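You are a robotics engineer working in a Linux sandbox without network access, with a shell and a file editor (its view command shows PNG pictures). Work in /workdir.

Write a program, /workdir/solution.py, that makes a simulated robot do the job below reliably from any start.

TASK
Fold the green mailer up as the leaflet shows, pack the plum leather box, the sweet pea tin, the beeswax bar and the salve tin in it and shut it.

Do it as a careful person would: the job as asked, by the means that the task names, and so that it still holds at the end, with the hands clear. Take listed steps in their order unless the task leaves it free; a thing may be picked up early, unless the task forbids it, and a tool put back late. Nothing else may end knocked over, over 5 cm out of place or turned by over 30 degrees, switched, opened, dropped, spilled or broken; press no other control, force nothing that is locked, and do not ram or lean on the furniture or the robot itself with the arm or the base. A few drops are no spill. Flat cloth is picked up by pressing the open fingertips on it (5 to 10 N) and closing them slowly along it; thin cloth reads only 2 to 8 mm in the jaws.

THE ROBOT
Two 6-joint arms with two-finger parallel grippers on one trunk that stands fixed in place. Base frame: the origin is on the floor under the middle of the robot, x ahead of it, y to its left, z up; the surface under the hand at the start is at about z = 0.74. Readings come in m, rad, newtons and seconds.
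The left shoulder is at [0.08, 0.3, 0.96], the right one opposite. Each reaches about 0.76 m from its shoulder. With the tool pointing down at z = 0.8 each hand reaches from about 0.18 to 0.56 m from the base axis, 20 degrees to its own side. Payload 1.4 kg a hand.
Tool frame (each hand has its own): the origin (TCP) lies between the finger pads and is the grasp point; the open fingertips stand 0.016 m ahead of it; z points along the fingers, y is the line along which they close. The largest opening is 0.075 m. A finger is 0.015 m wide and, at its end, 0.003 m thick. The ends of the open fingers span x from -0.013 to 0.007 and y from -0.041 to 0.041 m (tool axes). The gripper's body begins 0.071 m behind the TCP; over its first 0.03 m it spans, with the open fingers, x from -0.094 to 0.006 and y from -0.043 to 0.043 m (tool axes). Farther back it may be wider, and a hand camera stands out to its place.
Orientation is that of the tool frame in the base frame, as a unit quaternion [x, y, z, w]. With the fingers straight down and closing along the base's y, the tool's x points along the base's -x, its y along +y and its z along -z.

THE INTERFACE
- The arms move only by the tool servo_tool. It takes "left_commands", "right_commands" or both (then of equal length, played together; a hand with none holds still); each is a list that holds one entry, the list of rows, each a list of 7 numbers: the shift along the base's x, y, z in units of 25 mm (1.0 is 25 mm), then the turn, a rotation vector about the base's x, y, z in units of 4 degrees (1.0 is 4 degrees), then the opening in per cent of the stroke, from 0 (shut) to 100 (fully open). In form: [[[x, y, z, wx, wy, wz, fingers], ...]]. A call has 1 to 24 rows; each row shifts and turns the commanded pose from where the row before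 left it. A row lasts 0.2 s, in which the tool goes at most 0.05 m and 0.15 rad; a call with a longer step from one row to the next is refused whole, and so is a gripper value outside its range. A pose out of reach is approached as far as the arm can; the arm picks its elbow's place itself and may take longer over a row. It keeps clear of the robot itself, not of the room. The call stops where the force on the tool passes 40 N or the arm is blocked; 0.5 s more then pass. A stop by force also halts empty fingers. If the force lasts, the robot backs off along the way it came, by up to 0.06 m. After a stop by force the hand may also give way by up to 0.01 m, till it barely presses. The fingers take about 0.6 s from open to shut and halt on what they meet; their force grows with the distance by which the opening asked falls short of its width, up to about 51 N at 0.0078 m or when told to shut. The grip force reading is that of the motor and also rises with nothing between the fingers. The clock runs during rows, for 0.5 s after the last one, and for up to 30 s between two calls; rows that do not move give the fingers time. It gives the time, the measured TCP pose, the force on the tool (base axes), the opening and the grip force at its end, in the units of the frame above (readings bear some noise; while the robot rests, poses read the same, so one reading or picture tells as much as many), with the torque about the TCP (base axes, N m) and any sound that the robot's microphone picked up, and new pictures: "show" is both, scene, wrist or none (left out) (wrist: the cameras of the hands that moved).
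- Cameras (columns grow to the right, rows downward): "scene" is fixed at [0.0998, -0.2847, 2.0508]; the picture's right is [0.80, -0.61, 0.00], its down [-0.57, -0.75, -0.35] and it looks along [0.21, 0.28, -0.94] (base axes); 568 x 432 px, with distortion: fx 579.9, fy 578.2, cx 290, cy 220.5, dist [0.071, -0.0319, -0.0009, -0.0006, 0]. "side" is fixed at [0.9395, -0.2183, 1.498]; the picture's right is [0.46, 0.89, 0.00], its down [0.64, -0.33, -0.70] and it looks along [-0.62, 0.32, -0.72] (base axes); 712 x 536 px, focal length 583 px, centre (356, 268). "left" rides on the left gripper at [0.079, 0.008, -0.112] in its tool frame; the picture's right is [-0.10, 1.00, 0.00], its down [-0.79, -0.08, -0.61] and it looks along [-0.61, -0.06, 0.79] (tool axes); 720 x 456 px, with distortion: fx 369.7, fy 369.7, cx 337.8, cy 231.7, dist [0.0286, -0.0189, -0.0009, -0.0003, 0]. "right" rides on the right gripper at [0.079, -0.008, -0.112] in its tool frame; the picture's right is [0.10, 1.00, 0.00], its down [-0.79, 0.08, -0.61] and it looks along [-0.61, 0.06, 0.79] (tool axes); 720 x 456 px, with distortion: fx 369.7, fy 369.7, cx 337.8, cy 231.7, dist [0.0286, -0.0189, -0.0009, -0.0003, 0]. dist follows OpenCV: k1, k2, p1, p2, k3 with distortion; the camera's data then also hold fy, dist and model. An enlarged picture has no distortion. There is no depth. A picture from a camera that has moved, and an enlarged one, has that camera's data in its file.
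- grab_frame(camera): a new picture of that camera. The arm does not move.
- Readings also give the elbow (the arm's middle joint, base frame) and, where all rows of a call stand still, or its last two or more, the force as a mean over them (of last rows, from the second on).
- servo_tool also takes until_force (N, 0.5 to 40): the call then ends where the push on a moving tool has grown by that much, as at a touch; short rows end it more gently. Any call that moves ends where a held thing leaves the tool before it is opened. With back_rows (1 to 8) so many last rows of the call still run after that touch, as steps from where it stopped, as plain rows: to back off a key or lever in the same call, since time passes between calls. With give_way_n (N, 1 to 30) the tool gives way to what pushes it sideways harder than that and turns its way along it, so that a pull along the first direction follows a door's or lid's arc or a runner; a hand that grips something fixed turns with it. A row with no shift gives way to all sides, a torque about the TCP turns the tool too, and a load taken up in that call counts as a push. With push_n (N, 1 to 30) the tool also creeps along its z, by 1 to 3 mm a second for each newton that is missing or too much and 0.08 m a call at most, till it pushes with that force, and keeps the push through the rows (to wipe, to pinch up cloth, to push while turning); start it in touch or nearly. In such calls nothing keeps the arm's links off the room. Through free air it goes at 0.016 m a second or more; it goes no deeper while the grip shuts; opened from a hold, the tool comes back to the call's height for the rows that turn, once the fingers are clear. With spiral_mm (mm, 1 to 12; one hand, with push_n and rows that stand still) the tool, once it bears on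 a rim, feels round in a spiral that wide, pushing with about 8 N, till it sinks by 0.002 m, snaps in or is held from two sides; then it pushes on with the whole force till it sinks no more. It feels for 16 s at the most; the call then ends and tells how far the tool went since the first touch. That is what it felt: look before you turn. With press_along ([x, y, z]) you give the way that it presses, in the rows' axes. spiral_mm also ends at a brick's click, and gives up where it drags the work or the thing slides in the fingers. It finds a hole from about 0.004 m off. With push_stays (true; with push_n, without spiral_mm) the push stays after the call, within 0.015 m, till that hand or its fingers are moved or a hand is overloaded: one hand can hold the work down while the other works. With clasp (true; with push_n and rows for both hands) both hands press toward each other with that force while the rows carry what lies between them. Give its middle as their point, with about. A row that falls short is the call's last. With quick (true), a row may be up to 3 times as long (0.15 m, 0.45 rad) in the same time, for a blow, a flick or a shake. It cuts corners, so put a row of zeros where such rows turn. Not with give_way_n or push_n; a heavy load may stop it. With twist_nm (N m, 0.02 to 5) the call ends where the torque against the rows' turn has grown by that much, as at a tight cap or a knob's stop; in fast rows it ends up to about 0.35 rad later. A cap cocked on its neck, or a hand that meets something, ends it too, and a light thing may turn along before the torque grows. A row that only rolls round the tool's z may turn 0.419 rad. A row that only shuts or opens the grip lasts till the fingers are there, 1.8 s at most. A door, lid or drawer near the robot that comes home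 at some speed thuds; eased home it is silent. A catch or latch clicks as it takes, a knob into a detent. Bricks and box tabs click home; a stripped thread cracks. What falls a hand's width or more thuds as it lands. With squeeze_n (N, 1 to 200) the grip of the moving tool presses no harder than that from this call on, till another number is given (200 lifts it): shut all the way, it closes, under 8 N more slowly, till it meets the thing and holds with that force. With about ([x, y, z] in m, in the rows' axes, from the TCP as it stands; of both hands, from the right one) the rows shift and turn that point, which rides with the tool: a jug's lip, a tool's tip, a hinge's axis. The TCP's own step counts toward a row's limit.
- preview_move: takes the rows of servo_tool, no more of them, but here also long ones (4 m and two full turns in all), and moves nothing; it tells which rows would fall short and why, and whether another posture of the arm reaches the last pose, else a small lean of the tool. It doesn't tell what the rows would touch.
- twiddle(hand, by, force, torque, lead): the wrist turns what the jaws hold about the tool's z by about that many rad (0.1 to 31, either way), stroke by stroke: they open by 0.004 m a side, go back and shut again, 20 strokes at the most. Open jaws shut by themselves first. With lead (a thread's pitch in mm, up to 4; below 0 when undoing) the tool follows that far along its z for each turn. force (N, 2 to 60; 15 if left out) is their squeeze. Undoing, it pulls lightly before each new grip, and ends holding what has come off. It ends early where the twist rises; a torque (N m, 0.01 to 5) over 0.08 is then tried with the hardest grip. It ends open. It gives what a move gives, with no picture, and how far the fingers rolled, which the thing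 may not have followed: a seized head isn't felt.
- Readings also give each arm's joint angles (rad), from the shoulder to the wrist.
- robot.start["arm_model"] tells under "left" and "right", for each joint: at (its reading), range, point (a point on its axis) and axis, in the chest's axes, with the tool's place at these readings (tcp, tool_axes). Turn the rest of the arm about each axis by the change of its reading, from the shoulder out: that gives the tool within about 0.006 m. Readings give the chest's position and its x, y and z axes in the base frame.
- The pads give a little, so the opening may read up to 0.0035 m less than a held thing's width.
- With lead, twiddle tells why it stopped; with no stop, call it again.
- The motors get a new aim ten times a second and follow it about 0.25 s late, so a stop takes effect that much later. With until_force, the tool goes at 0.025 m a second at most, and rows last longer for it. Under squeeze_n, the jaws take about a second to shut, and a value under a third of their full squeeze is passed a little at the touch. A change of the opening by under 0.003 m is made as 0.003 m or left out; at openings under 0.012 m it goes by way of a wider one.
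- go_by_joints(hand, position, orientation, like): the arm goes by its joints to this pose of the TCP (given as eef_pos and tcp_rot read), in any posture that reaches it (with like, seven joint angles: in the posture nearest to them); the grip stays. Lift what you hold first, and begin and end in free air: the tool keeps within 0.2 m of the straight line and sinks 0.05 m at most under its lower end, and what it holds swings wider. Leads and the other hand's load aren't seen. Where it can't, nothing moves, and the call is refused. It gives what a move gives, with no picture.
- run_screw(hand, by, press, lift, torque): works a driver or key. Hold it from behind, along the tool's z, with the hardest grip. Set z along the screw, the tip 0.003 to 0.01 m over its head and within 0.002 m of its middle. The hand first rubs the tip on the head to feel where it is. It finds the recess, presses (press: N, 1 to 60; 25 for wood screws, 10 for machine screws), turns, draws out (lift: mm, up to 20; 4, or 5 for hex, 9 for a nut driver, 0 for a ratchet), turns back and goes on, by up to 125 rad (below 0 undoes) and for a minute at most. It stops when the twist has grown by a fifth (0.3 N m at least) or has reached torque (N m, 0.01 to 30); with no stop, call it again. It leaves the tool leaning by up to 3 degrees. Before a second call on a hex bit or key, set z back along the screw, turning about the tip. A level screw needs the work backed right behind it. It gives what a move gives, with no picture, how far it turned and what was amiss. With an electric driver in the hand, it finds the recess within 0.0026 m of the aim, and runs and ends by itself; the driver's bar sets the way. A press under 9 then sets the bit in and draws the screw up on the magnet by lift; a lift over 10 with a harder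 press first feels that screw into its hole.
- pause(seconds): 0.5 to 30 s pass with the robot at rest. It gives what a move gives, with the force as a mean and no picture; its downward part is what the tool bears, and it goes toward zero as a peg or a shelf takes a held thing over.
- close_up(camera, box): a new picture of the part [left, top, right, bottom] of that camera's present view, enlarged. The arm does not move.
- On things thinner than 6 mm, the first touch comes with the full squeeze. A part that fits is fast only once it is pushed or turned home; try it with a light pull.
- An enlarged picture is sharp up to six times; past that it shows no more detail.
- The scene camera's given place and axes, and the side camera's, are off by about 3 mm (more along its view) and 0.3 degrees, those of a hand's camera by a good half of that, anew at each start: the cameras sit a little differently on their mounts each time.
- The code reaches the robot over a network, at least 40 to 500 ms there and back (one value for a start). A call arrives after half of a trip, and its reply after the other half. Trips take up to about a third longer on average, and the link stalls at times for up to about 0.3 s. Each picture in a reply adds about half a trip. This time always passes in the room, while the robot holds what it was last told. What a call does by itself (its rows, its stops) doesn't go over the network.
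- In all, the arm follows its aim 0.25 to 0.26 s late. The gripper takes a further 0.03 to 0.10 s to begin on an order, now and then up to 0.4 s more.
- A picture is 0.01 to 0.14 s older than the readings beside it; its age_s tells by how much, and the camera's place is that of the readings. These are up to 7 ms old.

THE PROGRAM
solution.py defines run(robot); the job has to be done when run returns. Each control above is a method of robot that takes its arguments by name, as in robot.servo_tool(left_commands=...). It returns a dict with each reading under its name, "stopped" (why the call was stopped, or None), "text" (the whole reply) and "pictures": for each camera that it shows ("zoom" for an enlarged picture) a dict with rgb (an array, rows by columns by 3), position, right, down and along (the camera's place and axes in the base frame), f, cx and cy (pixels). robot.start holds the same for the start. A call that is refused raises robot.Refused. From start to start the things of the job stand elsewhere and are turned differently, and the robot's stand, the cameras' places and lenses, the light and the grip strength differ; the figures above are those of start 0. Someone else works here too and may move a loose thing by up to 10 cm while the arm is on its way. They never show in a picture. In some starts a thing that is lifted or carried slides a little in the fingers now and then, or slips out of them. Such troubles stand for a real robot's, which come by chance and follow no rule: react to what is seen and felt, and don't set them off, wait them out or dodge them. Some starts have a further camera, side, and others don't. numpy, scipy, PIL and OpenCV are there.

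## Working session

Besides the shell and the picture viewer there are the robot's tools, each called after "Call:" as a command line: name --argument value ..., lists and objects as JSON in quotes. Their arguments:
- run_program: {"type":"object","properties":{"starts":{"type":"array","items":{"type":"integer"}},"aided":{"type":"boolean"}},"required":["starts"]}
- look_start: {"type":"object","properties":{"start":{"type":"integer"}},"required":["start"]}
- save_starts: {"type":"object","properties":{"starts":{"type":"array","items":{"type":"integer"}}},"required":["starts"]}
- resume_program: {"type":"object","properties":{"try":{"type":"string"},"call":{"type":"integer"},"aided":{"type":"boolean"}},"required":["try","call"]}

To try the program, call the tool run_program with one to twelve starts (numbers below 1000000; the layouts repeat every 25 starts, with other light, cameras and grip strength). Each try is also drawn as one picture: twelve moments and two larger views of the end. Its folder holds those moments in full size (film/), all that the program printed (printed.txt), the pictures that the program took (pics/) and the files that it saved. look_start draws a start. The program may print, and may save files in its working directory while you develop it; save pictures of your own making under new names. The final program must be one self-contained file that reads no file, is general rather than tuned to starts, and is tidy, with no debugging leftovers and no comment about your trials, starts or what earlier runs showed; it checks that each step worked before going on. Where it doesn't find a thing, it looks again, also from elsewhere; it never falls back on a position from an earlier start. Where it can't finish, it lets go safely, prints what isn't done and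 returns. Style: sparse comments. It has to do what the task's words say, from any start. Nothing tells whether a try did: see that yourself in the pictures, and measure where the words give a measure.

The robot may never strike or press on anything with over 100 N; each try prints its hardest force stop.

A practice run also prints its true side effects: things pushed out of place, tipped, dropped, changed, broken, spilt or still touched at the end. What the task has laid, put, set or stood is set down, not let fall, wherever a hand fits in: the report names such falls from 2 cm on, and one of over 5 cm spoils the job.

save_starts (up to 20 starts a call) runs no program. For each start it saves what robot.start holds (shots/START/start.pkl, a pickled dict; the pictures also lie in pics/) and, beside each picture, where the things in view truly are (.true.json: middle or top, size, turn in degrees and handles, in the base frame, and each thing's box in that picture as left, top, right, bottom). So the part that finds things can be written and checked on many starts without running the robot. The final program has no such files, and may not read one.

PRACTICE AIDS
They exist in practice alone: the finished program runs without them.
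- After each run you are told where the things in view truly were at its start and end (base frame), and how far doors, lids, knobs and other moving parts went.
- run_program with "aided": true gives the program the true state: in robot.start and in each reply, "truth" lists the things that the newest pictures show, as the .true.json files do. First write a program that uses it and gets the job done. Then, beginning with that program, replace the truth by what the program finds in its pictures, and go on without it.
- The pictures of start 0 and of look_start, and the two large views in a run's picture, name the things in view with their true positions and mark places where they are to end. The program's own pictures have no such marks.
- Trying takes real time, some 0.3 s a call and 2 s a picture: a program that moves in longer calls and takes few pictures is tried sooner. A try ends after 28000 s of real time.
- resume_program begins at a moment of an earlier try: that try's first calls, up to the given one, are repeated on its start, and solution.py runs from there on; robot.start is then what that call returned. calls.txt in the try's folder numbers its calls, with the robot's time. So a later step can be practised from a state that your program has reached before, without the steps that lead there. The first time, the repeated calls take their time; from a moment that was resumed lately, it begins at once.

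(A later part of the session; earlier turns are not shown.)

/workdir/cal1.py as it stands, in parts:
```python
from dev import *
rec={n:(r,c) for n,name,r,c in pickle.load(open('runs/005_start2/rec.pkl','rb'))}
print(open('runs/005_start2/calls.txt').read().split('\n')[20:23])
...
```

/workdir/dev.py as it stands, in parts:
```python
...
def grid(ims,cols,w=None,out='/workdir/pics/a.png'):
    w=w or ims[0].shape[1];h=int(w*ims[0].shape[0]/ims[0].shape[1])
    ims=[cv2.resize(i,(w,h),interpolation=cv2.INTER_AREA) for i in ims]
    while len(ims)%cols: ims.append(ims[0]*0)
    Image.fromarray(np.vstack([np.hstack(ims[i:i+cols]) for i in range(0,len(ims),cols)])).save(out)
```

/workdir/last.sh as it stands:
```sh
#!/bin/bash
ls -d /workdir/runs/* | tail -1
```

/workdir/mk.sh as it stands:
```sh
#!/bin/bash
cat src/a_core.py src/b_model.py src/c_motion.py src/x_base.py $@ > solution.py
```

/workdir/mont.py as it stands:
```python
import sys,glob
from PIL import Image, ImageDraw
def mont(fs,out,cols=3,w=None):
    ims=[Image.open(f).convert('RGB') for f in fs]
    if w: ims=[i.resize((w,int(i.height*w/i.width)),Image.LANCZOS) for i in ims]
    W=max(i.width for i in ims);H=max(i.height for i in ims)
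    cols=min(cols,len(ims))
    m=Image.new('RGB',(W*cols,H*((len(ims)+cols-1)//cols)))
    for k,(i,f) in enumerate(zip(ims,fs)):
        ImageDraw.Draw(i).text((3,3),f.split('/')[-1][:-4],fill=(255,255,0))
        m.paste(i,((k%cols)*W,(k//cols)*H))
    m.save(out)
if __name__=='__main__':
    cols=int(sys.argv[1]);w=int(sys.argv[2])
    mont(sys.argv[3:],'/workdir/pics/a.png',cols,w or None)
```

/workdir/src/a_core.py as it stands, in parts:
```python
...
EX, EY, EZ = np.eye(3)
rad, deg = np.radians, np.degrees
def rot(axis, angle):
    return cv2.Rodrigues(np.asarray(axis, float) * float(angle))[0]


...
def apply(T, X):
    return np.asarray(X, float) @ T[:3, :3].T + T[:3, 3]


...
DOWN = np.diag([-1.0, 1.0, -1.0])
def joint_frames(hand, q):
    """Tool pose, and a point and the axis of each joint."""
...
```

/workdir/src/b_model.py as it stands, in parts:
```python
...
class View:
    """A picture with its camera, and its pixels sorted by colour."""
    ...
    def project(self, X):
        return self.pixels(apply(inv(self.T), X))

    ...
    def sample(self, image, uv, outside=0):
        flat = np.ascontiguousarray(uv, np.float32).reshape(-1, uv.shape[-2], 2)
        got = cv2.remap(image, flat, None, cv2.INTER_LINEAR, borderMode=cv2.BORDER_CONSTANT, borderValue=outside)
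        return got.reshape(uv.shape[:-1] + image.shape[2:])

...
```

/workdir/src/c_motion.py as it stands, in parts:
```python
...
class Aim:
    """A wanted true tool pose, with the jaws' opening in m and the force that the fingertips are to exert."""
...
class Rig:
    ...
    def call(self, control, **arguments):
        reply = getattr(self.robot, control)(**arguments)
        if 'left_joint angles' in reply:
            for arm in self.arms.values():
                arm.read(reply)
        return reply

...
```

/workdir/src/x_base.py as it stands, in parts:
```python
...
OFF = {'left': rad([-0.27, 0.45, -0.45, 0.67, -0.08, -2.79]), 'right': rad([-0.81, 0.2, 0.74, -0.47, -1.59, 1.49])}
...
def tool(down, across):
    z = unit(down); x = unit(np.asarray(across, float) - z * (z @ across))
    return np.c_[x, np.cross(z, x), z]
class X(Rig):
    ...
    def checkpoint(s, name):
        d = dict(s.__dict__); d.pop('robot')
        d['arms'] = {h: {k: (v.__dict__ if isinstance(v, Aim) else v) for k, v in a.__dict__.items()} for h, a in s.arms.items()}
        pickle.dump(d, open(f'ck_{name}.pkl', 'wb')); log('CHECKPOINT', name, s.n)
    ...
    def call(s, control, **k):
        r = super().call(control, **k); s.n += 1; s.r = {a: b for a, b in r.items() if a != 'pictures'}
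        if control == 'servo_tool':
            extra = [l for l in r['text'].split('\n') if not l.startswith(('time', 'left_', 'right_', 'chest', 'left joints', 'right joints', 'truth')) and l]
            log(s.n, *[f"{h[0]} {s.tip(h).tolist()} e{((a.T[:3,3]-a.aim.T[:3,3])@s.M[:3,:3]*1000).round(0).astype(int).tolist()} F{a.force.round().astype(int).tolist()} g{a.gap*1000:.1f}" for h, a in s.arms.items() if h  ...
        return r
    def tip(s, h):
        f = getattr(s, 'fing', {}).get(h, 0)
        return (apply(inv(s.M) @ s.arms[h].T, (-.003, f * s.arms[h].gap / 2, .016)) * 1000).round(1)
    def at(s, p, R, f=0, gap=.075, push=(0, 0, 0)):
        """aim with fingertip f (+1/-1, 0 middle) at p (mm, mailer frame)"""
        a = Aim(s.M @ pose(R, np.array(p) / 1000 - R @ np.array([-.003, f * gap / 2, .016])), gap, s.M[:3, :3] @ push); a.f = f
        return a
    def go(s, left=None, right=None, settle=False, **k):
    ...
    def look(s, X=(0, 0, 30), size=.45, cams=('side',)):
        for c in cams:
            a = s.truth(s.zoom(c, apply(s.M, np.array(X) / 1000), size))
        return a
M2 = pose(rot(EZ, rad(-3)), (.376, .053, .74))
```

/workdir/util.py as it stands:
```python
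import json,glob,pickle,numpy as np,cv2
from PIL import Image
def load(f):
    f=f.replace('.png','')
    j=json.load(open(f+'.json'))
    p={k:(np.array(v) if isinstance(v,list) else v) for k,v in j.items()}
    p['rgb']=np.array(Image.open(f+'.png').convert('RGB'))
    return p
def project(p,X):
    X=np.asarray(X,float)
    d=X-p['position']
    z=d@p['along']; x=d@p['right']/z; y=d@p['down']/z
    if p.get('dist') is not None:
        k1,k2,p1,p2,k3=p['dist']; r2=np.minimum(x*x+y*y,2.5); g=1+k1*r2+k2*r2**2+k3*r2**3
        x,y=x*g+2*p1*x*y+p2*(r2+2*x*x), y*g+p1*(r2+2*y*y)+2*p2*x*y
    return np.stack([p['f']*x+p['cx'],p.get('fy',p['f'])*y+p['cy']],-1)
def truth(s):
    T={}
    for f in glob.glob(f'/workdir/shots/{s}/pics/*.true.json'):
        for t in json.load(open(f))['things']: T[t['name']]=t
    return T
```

```bash
cd /workdir; R=$(./last.sh); cut -c1-170 $R/log.txt; python3 mont.py 3 500 $(ls $R/pics/*zoom.png | sed -n '2p;4p;5p;6p;8p;9p')
```

```text
1 l [-3.3, 239.8, 119.1] e[-3, 0, -1] F[-3, 0, 1] g75.1 r [-2.0, -30.3, 115.7] e[-2, 0, -4] F[-6, -6, -2] g75.1  
2 r [-6.7, -32.8, 11.0] e[-6, -3, -4] F[0, 0, 1] g75.1  
3 r [-0.4, -30.2, 11.3] e[0, 0, -4] F[-1, 0, -3] g75.1  
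4 r [0.5, -28.7, 14.7] e[0, 1, 0] F[-1, 0, -2] g75.1  
5 r [0.0, -29.9, 1.7] e[0, 0, -1] F[1, 1, 2] g75.1  
6 r [0.6, -29.8, -0.2] e[1, 0, -3] F[-2, 1, 8] g74.9  
7 r [0.3, -30.1, -0.4] e[0, 0, -3] F[0, 2, 12] g74.9  
8 r [0.4, -30.5, -0.9] e[0, 0, -4] F[0, 2, 16] g74.9  
CHECKPOINT hold 8
9 l [-8.6, 258.7, 14.0] e[-8, 2, -2] F[1, -1, 1] g75.1  
10 l [3.0, 255.9, 14.1] e[3, 0, -1] F[-1, -1, -1] g75.1  
11 l [1.4, 254.4, 15.0] e[1, -2, 0] F[4, 0, -2] g75.1  
12 l [-1.8, 256.7, 14.8] e[-2, 1, 0] F[4, 0, -2] g75.1  
13 l [-2.6, 257.9, -1.0] e[-3, 2, -1] F[2, -2, 5] g74.9  
14 l [-1.7, 248.8, 0.0] e[-2, 0, 0] F[4, 5, 0] g75.1  
   TRUTH 15 ([0, 0, 1], 0, 0) 
16 l [-2.3, 248.8, 1.9] e[-2, 0, -2] F[1, 4, -2] g75.1  
   TRUTH 17 ([0, 0, 1], 0, 0) 
18 l [-2.1, 248.8, 8.9] e[-2, 0, -1] F[-1, 3, -3] g75.1  
   TRUTH 19 ([0, 0, 1], 0, 0) Linner:1 Louter:2 Ltop:1
20 l [-2.8, 247.7, 18.4] e[-3, 1, -2] F[0, 5, -3] g75.1  
   TRUTH 21 ([0, 0, 1], 0, 0) Linner:3 Louter:4 Ltop:3
22 l [-1.8, 239.9, 38.8] e[-2, -2, -1] F[0, 0, -2] g75.1  
   TRUTH 23 ([0, 0, 1], 0, 0) 
24 l [-1.9, 228.3, 58.8] e[-2, -2, -1] F[-1, 0, -3] g75.1  
   TRUTH 25 ([0, 0, 1], 0, 0) 
26 l [-2.2, 207.7, 78.3] e[-2, -2, -1] F[-1, 1, -3] g75.1  
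   TRUTH 27 ([0, 0, 1], 0, 0) 
28 l [-1.3, 179.3, 97.8] e[-1, -1, -2] F[0, 1, -3] g75.1  
   TRUTH 29 ([0, 0, 1], 0, 0) 
30 l [7.1, 261.9, 150.0] e[6, 2, 0] F[0, 0, -1] g75.1  
   TRUTH 31 ([0, 0, 1], 0, 0) 
   TRUTH 32 ([0, 0, 1], 0, 0) 
```

View /workdir/pics/a.png

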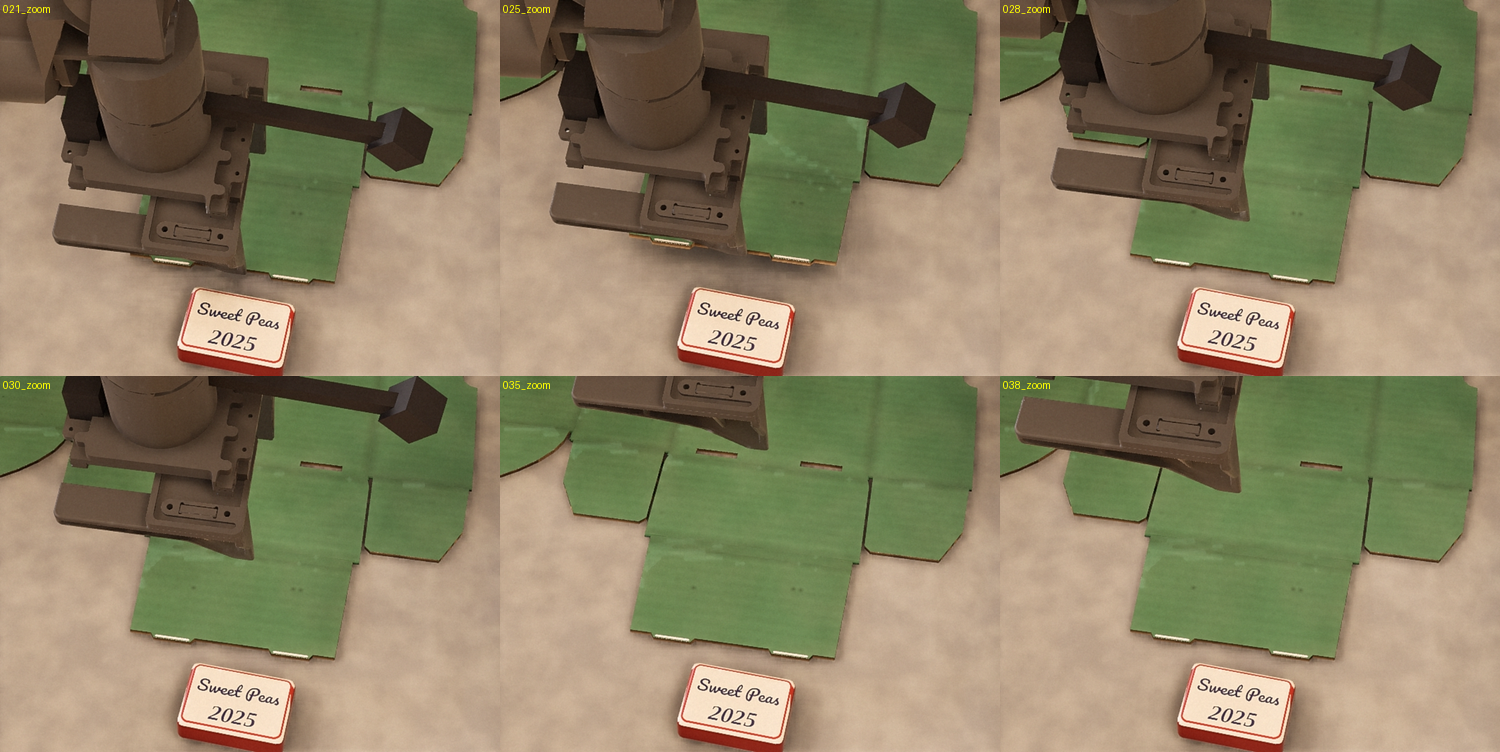

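```bash
cd /workdir; cat > grip.py <<'E'
from dev import *
rec={n:r for n,name,r,c in pickle.load(open('runs/005_start2/rec.pkl','rb'))}
off=rad([-0.27, 0.45, -0.45, 0.67, -0.08, -2.79])
ims=[]
S=3
for n,f,plane,val in ((2,'004','y',.0375),(5,'008','x',.005),(8,'011','x',.005)):
    v=View(load(f'runs/005_start2/pics/{f}_zoom.png'))
    T=joint_frames('left',np.delete(rec[n]['left_joint angles'],2)+off)[0]
    a=np.arange(-120,100,1/S)/1000;z=np.arange(-140,40,1/S)/1000
    Z,A=np.meshgrid(z,a,indexing='ij')
    P=np.stack([A,0*A+val,Z] if plane=='y' else [0*A+val,A,Z],-1)
    im=np.clip(v.sample(v.rgb,v.project(apply(T,P)))*1.7,0,255).astype(np.uint8)
    for k in range(-120,100,20):
        cv2.line(im,((k+120)*S,0),((k+120)*S,999),(255,255,0),1);cv2.putText(im,str(k),((k+120)*S+2,12),0,.4,(255,255,0))
    for k in range(-140,40,20):
        cv2.line(im,(0,(k+140)*S),(999,(k+140)*S),(255,255,0),1);cv2.putText(im,str(k),(2,(k+140)*S-2),0,.4,(255,255,0))
    ims.append(im)
grid(ims,3)
E
python3 grip.py
```

```text
(no output)
```

View /workdir/pics/a.png

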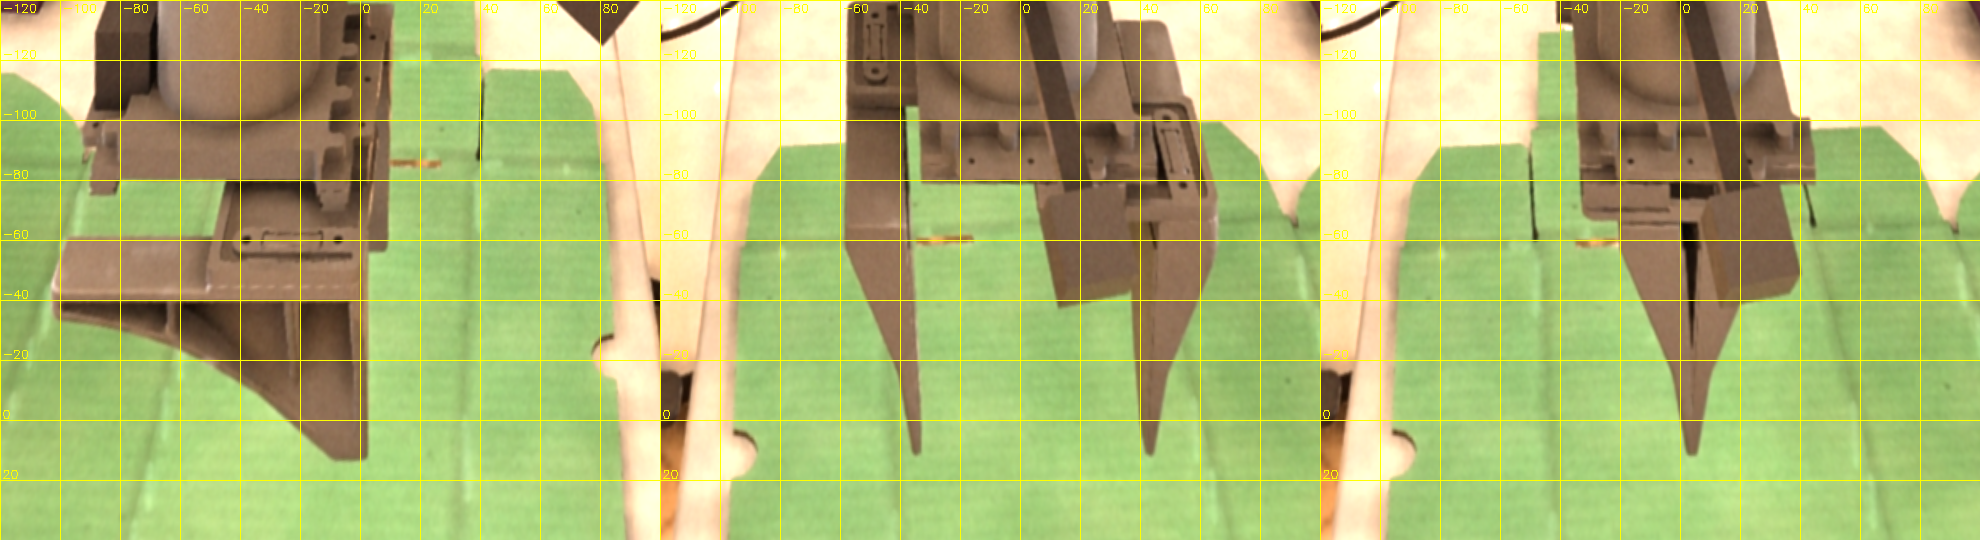

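```bash
cd /workdir
cat > exp.py <<'E'
def run(robot):
    x=X(robot,M2,OFF)
    Rh=tool(-EZ+.35*EY,-EY)
    R=tool(-EZ+np.tan(rad(15))*EX,EY)
    f=-1 if (R[:,1]@EX)>0 else 1
    A=lambda px,z,F=(0,0,0):x.at((px,50,z),R,f,push=F)
    x.go(left=A(-145,120),right=x.at((10,-80,120),Rh))
    x.go(left=A(-145,15),right=x.at((10,-80,15),Rh),settle=True)
    x.go(left=A(-143,0,(0,0,-1)),right=x.at((10,-80,1),Rh,push=(0,0,-12)),step=.004)
    x.go(left=[A(-134,0,(0,0,-1)),A(-134,0,(2,0,-1)),A(-134,0,(4,0,-.5))],step=.004,rest=1)
    arc=lambda t,r=67.5,F=4:A(-66.5-r*np.cos(rad(t)),1+r*np.sin(rad(t)),(F*np.cos(rad(t)),0,-F*np.sin(rad(t))))
    for t in (10,20,30):
        x.go(left=[arc(t-5),arc(t)],step=.004); x.look((-80,0,20),.35)
    x.go(left=[A(-115,25,(2,0,0)),A(-105,25)],step=.004); x.look((-80,0,20),.35)
    for px,z in ((-90,25),(-69,40),(-48,40),(-30,30)):
        x.go(left=[A(-105,25),A(px,z)] if px==-90 else [A(-100,40),A(px,z)],step=.008); x.look((-80,0,20),.35)
        x.go(left=[A(-100,40),A(-150,20)],step=.008); x.look((-80,0,20),.35)
        x.go(left=A(-150,8))
    x.call('pause',seconds=20); x.look((-80,0,20),.35,('side','scene'))
    x.checkpoint('front')
E
./mk.sh exp.py
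```

```text
(no output)
```

Call:
run_program --starts '[2]' --aided true

```text
start 2: the program ran to its end; ended at 78 s after 38 calls; force stops 0; side effects: gift box is still touched; picture: runs/009_start2/film.png
truly, at the start (base frame, m): green mailer middle [0.376, 0.053, 0.741], turned -93.0 degrees; plum leather box middle [0.579, -0.196, 0.749], turned 85.0 degrees; green mailer inside top [0.38, 0.053, 0.743], turned -93.0 degrees; sweet pea tin middle [0.381, 0.348, 0.748], turned 174.0 degrees; beeswax bar middle [0.437, 0.411, 0.748], turned 12.0 degrees; salve tin middle [0.448, -0.283, 0.749], turned 20.0 degrees; green mailer right outer wall middle [0.369, -0.089, 0.741], turned to 0.0 degrees (shut 90.0, open 0.0); green mailer right front ear middle [0.27, -0.076, 0.741], turned to -0.0 degrees (shut 90.0, open 0.0); green mailer right wall top middle [0.367, -0.126, 0.741], turned to 0.0 degrees (shut 90.0, open 0.0); green mailer right inner wall middle [0.365, -0.163, 0.741], turned to 0.0 degrees (shut 90.0, open 0.0); green mailer right back ear middle [0.468, -0.087, 0.741], turned to 0.0 degrees (shut 90.0, open 0.0); green mailer front wall middle [0.276, 0.058, 0.741], turned to 0.0 degrees (shut 90.0, open 0.0); green mailer left front ear middle [0.284, 0.193, 0.741], turned to -0.0 degrees (shut 90.0, open 0.0); green mailer left outer wall middle [0.384, 0.196, 0.741], turned to 0.0 degrees (shut 90.0, open 0.0); green mailer left wall top middle [0.386, 0.233, 0.741], turned to 0.0 degrees (shut 90.0, open 0.0); green mailer back wall middle [0.477, 0.048, 0.741], turned to -0.0 degrees (shut 90.0, open 0.0)
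truly, at the end (base frame, m): green mailer middle [0.388, 0.051, 0.741], turned -94.0 degrees; plum leather box middle [0.579, -0.196, 0.749], turned 85.0 degrees; green mailer inside top [0.392, 0.051, 0.743], turned -94.0 degrees; sweet pea tin middle [0.381, 0.348, 0.748], turned 174.0 degrees; beeswax bar middle [0.437, 0.411, 0.748], turned 12.0 degrees; salve tin middle [0.448, -0.283, 0.749], turned 20.0 degrees; green mailer right outer wall middle [0.377, -0.091, 0.742], turned to 0.0 degrees (shut 90.0, open 0.0); green mailer right wall top middle [0.375, -0.128, 0.742], turned to -0.0 degrees (shut 90.0, open 0.0); green mailer right back ear middle [0.477, -0.091, 0.742], turned to 0.0 degrees (shut 90.0, open 0.0); green mailer front wall middle [0.288, 0.059, 0.742], turned to 0.0 degrees (shut 90.0, open 0.0); green mailer right front ear middle [0.279, -0.076, 0.742], turned to 0.0 degrees (shut 90.0, open 0.0); green mailer right inner wall middle [0.372, -0.165, 0.742], turned to -0.0 degrees (shut 90.0, open 0.0); green mailer back wall middle [0.489, 0.044, 0.741], turned to -0.0 degrees (shut 90.0, open 0.0); green mailer left front ear middle [0.3, 0.194, 0.742], turned to -0.0 degrees (shut 90.0, open 0.0); green mailer right lid wing middle [0.579, -0.086, 0.742], turned to 0.0 degrees (shut 90.0, open 0.0); green mailer left outer wall middle [0.399, 0.193, 0.742], turned to -0.0 degrees (shut 90.0, open 0.0)
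truly, parts that move: green mailer right outer wall turns from 90 (shut) to 0 (open) degrees: 0 at the start, 0 to 0 on the way, 0 at the end; green mailer right front ear turns from 90 (shut) to 0 (open) degrees: -0 at the start, -0 to -0 on the way, 0 at the end; green mailer right wall top turns from 90 (shut) to 0 (open) degrees: 0 at the start, 0 to 0 on the way, -0 at the end; green mailer right inner wall turns from 90 (shut) to 0 (open) degrees: 0 at the start, 0 to 0 on the way, -0 at the end; green mailer right back ear turns from 90 (shut) to 0 (open) degrees: 0 at the start, 0 to 0 on the way, 0 at the end; green mailer front wall turns from 90 (shut) to 0 (open) degrees: 0 at the start, 0 to 0 on the way, 0 at the end; green mailer left front ear turns from 90 (shut) to 0 (open) degrees: -0 at the start, -0 to -0 on the way, -0 at the end; green mailer left outer wall turns from 90 (shut) to 0 (open) degrees: 0 at the start, 0 to 0 on the way, -0 at the end
```

```bash
cd /workdir; R=$(./last.sh); cut -c1-170 $R/log.txt; python3 mont.py 3 500 $(ls $R/pics/*zoom.png | sed -n '3p;4p;7p;11p;12p;14p')
```

```text
1 l [-148.7, 52.1, 119.6] e[-3, 3, -1] F[4, -3, 1] g75.1 r [7.6, -82.8, 118.4] e[-2, -3, -2] F[0, 0, 2] g75.1  
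2 l [-152.6, 57.9, 14.6] e[-7, 7, -1] F[0, 0, 2] g75.1 r [3.1, -85.2, 12.1] e[-7, -5, -3] F[0, 1, 2] g75.1  
3 l [-145.4, 51.0, 13.5] e[0, 1, -1] F[-2, 3, 1] g75.1 r [10.7, -79.7, 13.1] e[1, 0, -2] F[0, 1, -3] g75.1  
4 l [-142.8, 48.5, 14.5] e[2, -1, 0] F[-2, 3, 1] g75.1 r [12.0, -79.2, 16.7] e[2, 1, 2] F[-1, 0, -2] g75.1  
5 l [-148.5, 53.5, 14.0] e[-3, 3, -1] F[2, -2, -2] g75.1 r [10.4, -80.0, 15.9] e[0, 0, 1] F[-5, -3, 1] g75.1  
6 l [-147.1, 54.8, 1.7] e[-4, 4, 1] F[-1, 0, 7] g75.1 r [3.0, -85.3, 1.5] e[-7, -5, 1] F[-3, 0, 18] g74.7  
7 l [-144.2, 54.1, 1.9] e[-9, 3, 1] F[-8, 2, 7] g75.1  
8 l [-132.7, 52.9, 8.4] e[0, 2, -4] F[-3, 0, -6] g74.7  
   TRUTH 9 ([1, 0, 1], 0, 0) 
10 l [-131.1, 53.3, 19.5] e[-1, 2, -5] F[-5, 1, -6] g74.5  
   TRUTH 11 ([1, 0, 1], 0, 0) 
12 l [-130.6, 55.9, 28.2] e[-5, 4, -7] F[-5, -1, -5] g74.5  
   TRUTH 13 ([1, 0, 1], 0, 0) 
14 l [-127.5, 57.0, 25.2] e[-21, 4, -2] F[-12, 4, 6] g74.3  
   TRUTH 15 ([6, -1, 1], 0, 0) 
16 l [-124.1, 60.1, 25.2] e[-32, 7, -4] F[-14, 4, 6] g74.0  
   TRUTH 17 ([11, 0, 1], -1, 0) 
18 l [-151.6, 53.2, 19.0] e[-1, 3, -1] F[3, -2, -3] g75.1  
   TRUTH 19 ([11, 0, 1], -1, 0) 
20 l [-152.3, 53.3, 8.4] e[-2, 3, 0] F[1, 0, 2] g75.1  
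21 l [-122.4, 61.5, 40.1] e[-51, 8, -4] F[-14, 6, 6] g74.0  ['left hand out of reach, approached as far as the arm can: row 11 (row 11: the arm would meet the other arm; 
   TRUTH 22 ([13, -1, 1], -2, 0) 
23 l [-166.2, 52.7, 19.7] e[-16, 2, 0] F[2, -2, -2] g75.1  
   TRUTH 24 ([13, -1, 1], -2, 0) 
25 l [-164.9, 49.8, 19.5] e[-15, 0, 12] F[2, -1, 1] g75.1  ["left hand out of reach, approached as far as the arm can: row 1 (row 1: the arm would meet the robot's body; 
26 l [-78.1, 47.7, 53.0] e[-30, -2, 13] F[-3, 4, 0] g75.1  ['left hand out of reach, approached as far as the arm can: row 14 (row 14: the arm would meet the other arm; s
   TRUTH 27 ([13, -1, 1], -2, 0) 
28 l [-164.6, 46.5, 41.3] e[-15, -3, 22] F[3, -2, -1] g75.1  ["left hand out of reach, approached as far as the arm can: row 13 (row 13: the arm would meet the robot's bo
   TRUTH 29 ([13, -1, 1], -2, 0) 
30 l [-164.0, 45.7, 41.3] e[-14, -4, 34] F[3, -4, -1] g75.1  ["left hand out of reach, approached as far as the arm can: row 1 (row 1: the arm would meet the robot's body
31 l [-56.5, 40.9, 70.6] e[-27, -8, 41] F[-4, 2, 1] g75.1  ['left hand out of reach, approached as far as the arm can: row 16 (row 16: the arm would meet the other arm; s
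   TRUTH 32 ([13, -1, 1], -2, 0) 
33 l [-170.9, 39.3, 64.7] e[-22, -10, 46] F[2, -3, 0] g75.1  
   TRUTH 34 ([13, -1, 1], -2, 0) 
35 l [-171.0, 39.3, 64.2] e[-22, -10, 57] F[3, -4, -1] g75.1  ["left hand out of reach, approached as far as the arm can: row 1 (row 1: the arm would meet the robot's bod
   TRUTH 37 ([12, -1, 1], -1, 0) 
   TRUTH 38 ([12, -1, 1], -1, 0) 
CHECKPOINT front 38
```

View /workdir/pics/a.png

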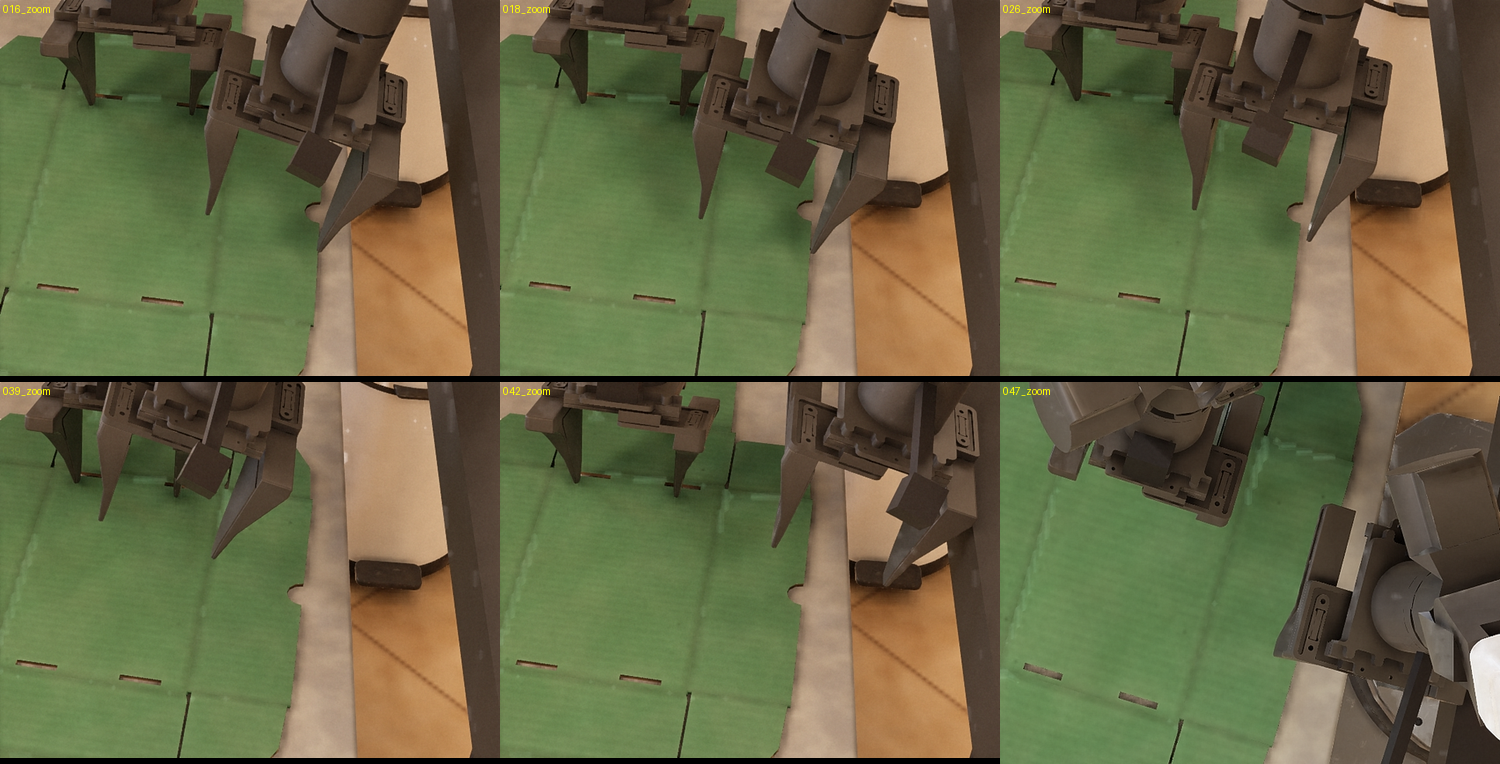

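```bash
cd /workdir; grep -o "\[.left hand out.*" runs/009_start2/log.txt | sed -n '1,2p'; cat > exp.py <<'E'
def run(robot):
    x=X(robot,M2,OFF)
    Rh=DOWN
    R=rot(EX,rad(-15))@DOWN
    A=lambda y,z,F=(0,0,0):x.at((-92,y,z),R,1,push=F)
    x.go(left=A(178,120),right=x.at((-40,-30,120),Rh))
    x.go(left=A(178,15),right=x.at((-40,-30,15),Rh))
    x.go(left=A(176,-2),right=x.at((-40,-30,1),Rh,push=(0,0,-12)),step=.003)
    z0=x.tip('left')[2]
    x.go(left=[A(174,z0),A(166,z0,(0,0,-.5)),A(166,z0,(0,-2,-.5)),A(166,z0,(0,-4,-.5))],step=.003,rest=1)
    y0=x.tip('left')[1]
    arc=lambda t,r=61.8,F=4:A(y0-61.8+r*np.cos(rad(t)),z0+r*np.sin(rad(t)),(0,-F*np.cos(rad(t)),-F*np.sin(rad(t))))
    L=lambda:x.look((-90,120,20),.25)
    for t in (10,20,30):
        x.go(left=[arc(t-5),arc(t)],step=.004); L()
    x.go(left=[A(150,22,(0,-2,0)),A(140,20)],step=.004); L()
    for y,z in ((125,20),(105,35),(86,35),(70,25)):
        x.go(left=[A(135,20),A(y,z)],step=.008); L()
        x.go(left=[A(135,20),A(175,8)],step=.008); L()
    x.call('pause',seconds=20); x.look((-90,120,20),.25,('side','scene'))
    x.checkpoint('front')
E
./mk.sh exp.py; python3 - <<'E'
from dev import *
ims=[]
for f in ('shots/1/pics/000_scene.png','shots/17/pics/000_side.png','shots/8/pics/000_side.png'):
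    v=View(load(f));im=np.clip(v.rgb*1.8,0,255).astype(np.uint8)
    for z,c in ((.9,(255,255,0)),(.88,(0,255,255))):
        P=np.array([[.15,.42,z],[.15,-.42,z],[-.12,-.42,z],[-.12,.42,z]])
        cv2.polylines(im,[v.project(P).round().astype(np.int32)],True,c,1)
    ims.append(im)
grid(ims,3,640)
E
```

```text
['left hand out of reach, approached as far as the arm can: row 11 (row 11: the arm would meet the other arm; short by 0.008 m and 0.0 rad)']
["left hand out of reach, approached as far as the arm can: row 1 (row 1: the arm would meet the robot's body; short by 0.016 m and 0.017 rad)"]
```

View /workdir/pics/a.png

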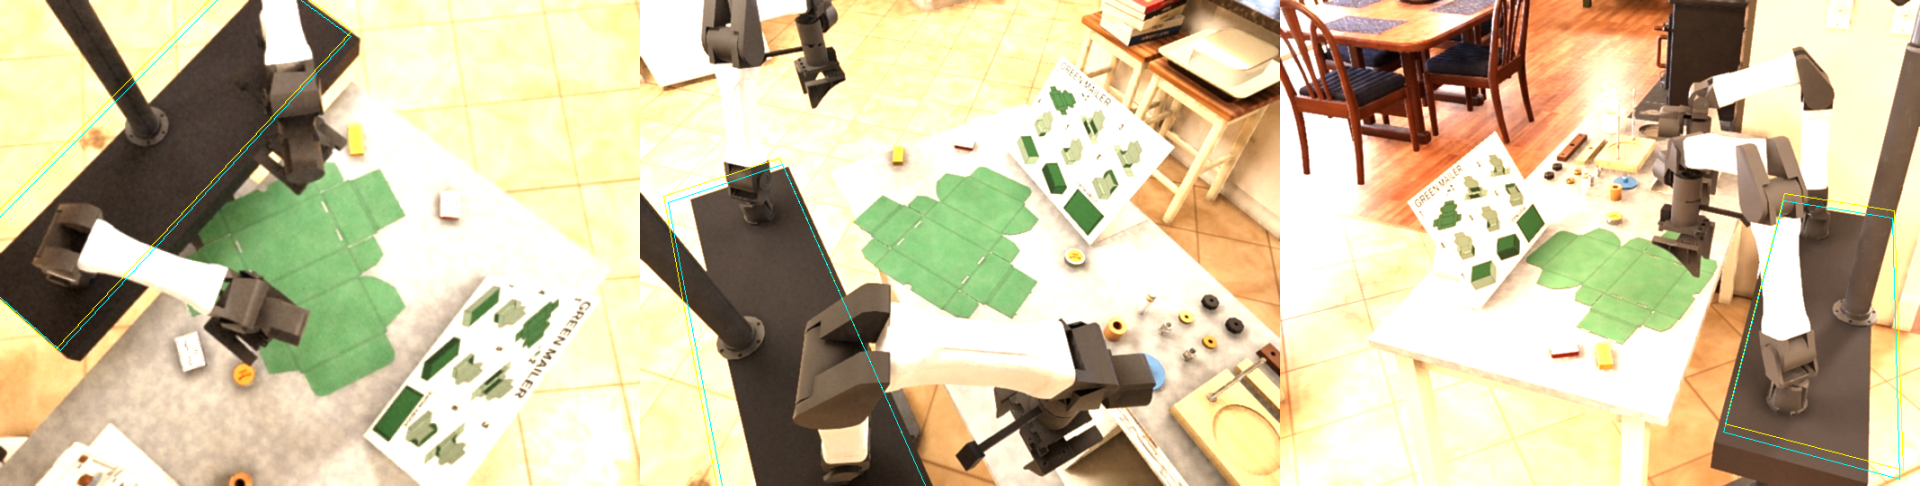

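Call:
run_program --starts '[2]' --aided true

```text
start 2: the program ran to its end; ended at 67 s after 31 calls; force stops 0; side effects: gift box is still touched; picture: runs/010_start2/film.png
truly, at the start (base frame, m): green mailer middle [0.376, 0.053, 0.741], turned -93.0 degrees; plum leather box middle [0.579, -0.196, 0.749], turned 85.0 degrees; green mailer inside top [0.38, 0.053, 0.743], turned -93.0 degrees; sweet pea tin middle [0.381, 0.348, 0.748], turned 174.0 degrees; beeswax bar middle [0.437, 0.411, 0.748], turned 12.0 degrees; salve tin middle [0.448, -0.283, 0.749], turned 20.0 degrees; green mailer right outer wall middle [0.369, -0.089, 0.741], turned to 0.0 degrees (shut 90.0, open 0.0); green mailer right front ear middle [0.27, -0.076, 0.741], turned to -0.0 degrees (shut 90.0, open 0.0); green mailer right wall top middle [0.367, -0.126, 0.741], turned to 0.0 degrees (shut 90.0, open 0.0); green mailer right inner wall middle [0.365, -0.163, 0.741], turned to 0.0 degrees (shut 90.0, open 0.0); green mailer right back ear middle [0.468, -0.087, 0.741], turned to 0.0 degrees (shut 90.0, open 0.0); green mailer front wall middle [0.276, 0.058, 0.741], turned to 0.0 degrees (shut 90.0, open 0.0); green mailer left front ear middle [0.284, 0.193, 0.741], turned to -0.0 degrees (shut 90.0, open 0.0); green mailer left outer wall middle [0.384, 0.196, 0.741], turned to 0.0 degrees (shut 90.0, open 0.0); green mailer left wall top middle [0.386, 0.233, 0.741], turned to 0.0 degrees (shut 90.0, open 0.0); green mailer back wall middle [0.477, 0.048, 0.741], turned to -0.0 degrees (shut 90.0, open 0.0)
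truly, at the end (base frame, m): green mailer middle [0.376, 0.054, 0.741], turned -93.0 degrees; plum leather box middle [0.579, -0.196, 0.749], turned 85.0 degrees; green mailer inside top [0.38, 0.053, 0.743], turned -93.0 degrees; sweet pea tin middle [0.381, 0.348, 0.748], turned 174.0 degrees; beeswax bar middle [0.437, 0.411, 0.748], turned 12.0 degrees; salve tin middle [0.448, -0.283, 0.749], turned 20.0 degrees; green mailer left front ear middle [0.284, 0.193, 0.743], turned to 2.7 degrees (shut 90.0, open 0.0); green mailer front wall middle [0.276, 0.059, 0.741], turned to 0.0 degrees (shut 90.0, open 0.0); green mailer left wall top middle [0.386, 0.233, 0.742], turned to -0.0 degrees (shut 90.0, open 0.0); green mailer left inner wall middle [0.388, 0.27, 0.742], turned to -0.0 degrees (shut 90.0, open 0.0); green mailer left outer wall middle [0.384, 0.196, 0.741], turned to 0.0 degrees (shut 90.0, open 0.0); green mailer right front ear middle [0.27, -0.076, 0.741], turned to 0.0 degrees (shut 90.0, open 0.0); green mailer right outer wall middle [0.369, -0.089, 0.741], turned to 0.0 degrees (shut 90.0, open 0.0); green mailer back wall middle [0.477, 0.048, 0.741], turned to -0.0 degrees (shut 90.0, open 0.0); green mailer right wall top middle [0.367, -0.126, 0.742], turned to -0.0 degrees (shut 90.0, open 0.0); green mailer right back ear middle [0.468, -0.086, 0.741], turned to 0.0 degrees (shut 90.0, open 0.0)
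truly, parts that move: green mailer right outer wall turns from 90 (shut) to 0 (open) degrees: 0 at the start, 0 to 0 on the way, 0 at the end; green mailer right front ear turns from 90 (shut) to 0 (open) degrees: -0 at the start, -0 to -0 on the way, 0 at the end; green mailer right wall top turns from 90 (shut) to 0 (open) degrees: 0 at the start, 0 to 0 on the way, -0 at the end; green mailer right inner wall turns from 90 (shut) to 0 (open) degrees: 0 at the start, 0 to 0 on the way, 0 at the end; green mailer right back ear turns from 90 (shut) to 0 (open) degrees: 0 at the start, 0 to 0 on the way, 0 at the end; green mailer front wall turns from 90 (shut) to 0 (open) degrees: 0 at the start, 0 to 0 on the way, 0 at the end; green mailer left front ear turns from 90 (shut) to 0 (open) degrees: -0 at the start, -0 to 15.6 on the way, 2.7 at the end; green mailer left outer wall turns from 90 (shut) to 0 (open) degrees: 0 at the start, 0 to 0 on the way, 0 at the end
```

```bash
cd /workdir; R=$(./last.sh); cut -c1-170 $R/log.txt
```

```text
1 l [-99.0, 180.8, 120.7] e[-6, 2, 0] F[1, 0, 3] g75.1 r [-44.4, -33.9, 117.0] e[-4, -4, -3] F[-5, -6, -1] g75.1  
2 l [-100.9, 180.1, 14.4] e[-8, 2, -1] F[0, -1, 2] g75.1 r [-46.4, -34.3, 11.8] e[-6, -4, -3] F[1, 1, 2] g75.1  
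3 l [-94.9, 177.2, -0.2] e[-3, 1, 2] F[2, 2, 8] g75.1 r [-45.6, -33.4, -0.2] e[-5, -3, -1] F[0, -1, 14] g74.9  
4 l [-91.6, 167.2, 0.9] e[0, 1, 1] F[-2, 6, 2] g75.1  
5 l [-90.6, 166.7, 8.7] e[1, 0, -2] F[0, 3, -3] g75.1  
   TRUTH 6 ([0, 0, 1], 0, 0) Lfe:7
7 l [-91.3, 164.8, 17.8] e[0, 1, -3] F[0, 3, -2] g75.1  
   TRUTH 8 ([0, 0, 1], 0, 0) Lfe:16
9 l [-90.1, 151.0, 28.6] e[2, -7, -1] F[0, 0, -3] g75.1  
   TRUTH 10 ([0, 0, 1], 0, 0) Lfe:3
11 l [-91.5, 140.5, 19.3] e[1, 1, -1] F[-2, 2, 2] g75.1  
   TRUTH 12 ([0, 0, 1], 0, 0) Lfe:3
13 l [-93.3, 126.2, 18.0] e[-1, 1, -2] F[-3, 2, 2] g75.1  
   TRUTH 14 ([0, 0, 1], 0, 0) Lfe:3
15 l [-93.6, 175.1, 7.7] e[-1, 0, 0] F[0, -2, 2] g75.1  
   TRUTH 16 ([0, 0, 1], 0, 0) Lfe:3
17 l [-93.0, 117.5, 27.8] e[-1, 12, -7] F[-1, 1, -3] g75.1  ['left hand out of reach, approached as far as the arm can: row 10 (row 10: the arm would meet the other arm; 
   TRUTH 18 ([0, 0, 1], 0, 0) Lfe:3
19 l [-93.4, 187.1, 1.2] e[-1, 12, -7] F[1, -2, 2] g75.1  
   TRUTH 20 ([0, 0, 1], 0, 0) Lfe:3
21 l [-94.3, 115.0, 22.9] e[-2, 29, -12] F[0, 1, -3] g75.1  ['left hand out of reach, approached as far as the arm can: row 12 (row 12: the arm would meet the other arm; 
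   TRUTH 22 ([0, 0, 1], 0, 0) Lfe:3
23 l [-88.1, 201.9, 3.5] e[3, 27, -4] F[0, -1, 2] g75.1  
   TRUTH 24 ([0, 0, 1], 0, 0) Lfe:3
25 l [-89.5, 110.9, 19.4] e[2, 41, -5] F[-4, 2, 1] g75.1  ['left hand out of reach, approached as far as the arm can: row 14 (row 14: the arm would meet the other arm; sh
   TRUTH 26 ([0, 0, 1], 0, 0) Lfe:3
27 l [-88.3, 214.8, 2.2] e[3, 40, -6] F[0, 0, 2] g75.1  
   TRUTH 28 ([0, 0, 1], 0, 0) Lfe:3
   TRUTH 30 ([0, 1, 1], 0, 0) Lfe:3
   TRUTH 31 ([0, 1, 1], 0, 0) Lfe:3
CHECKPOINT front 31
```

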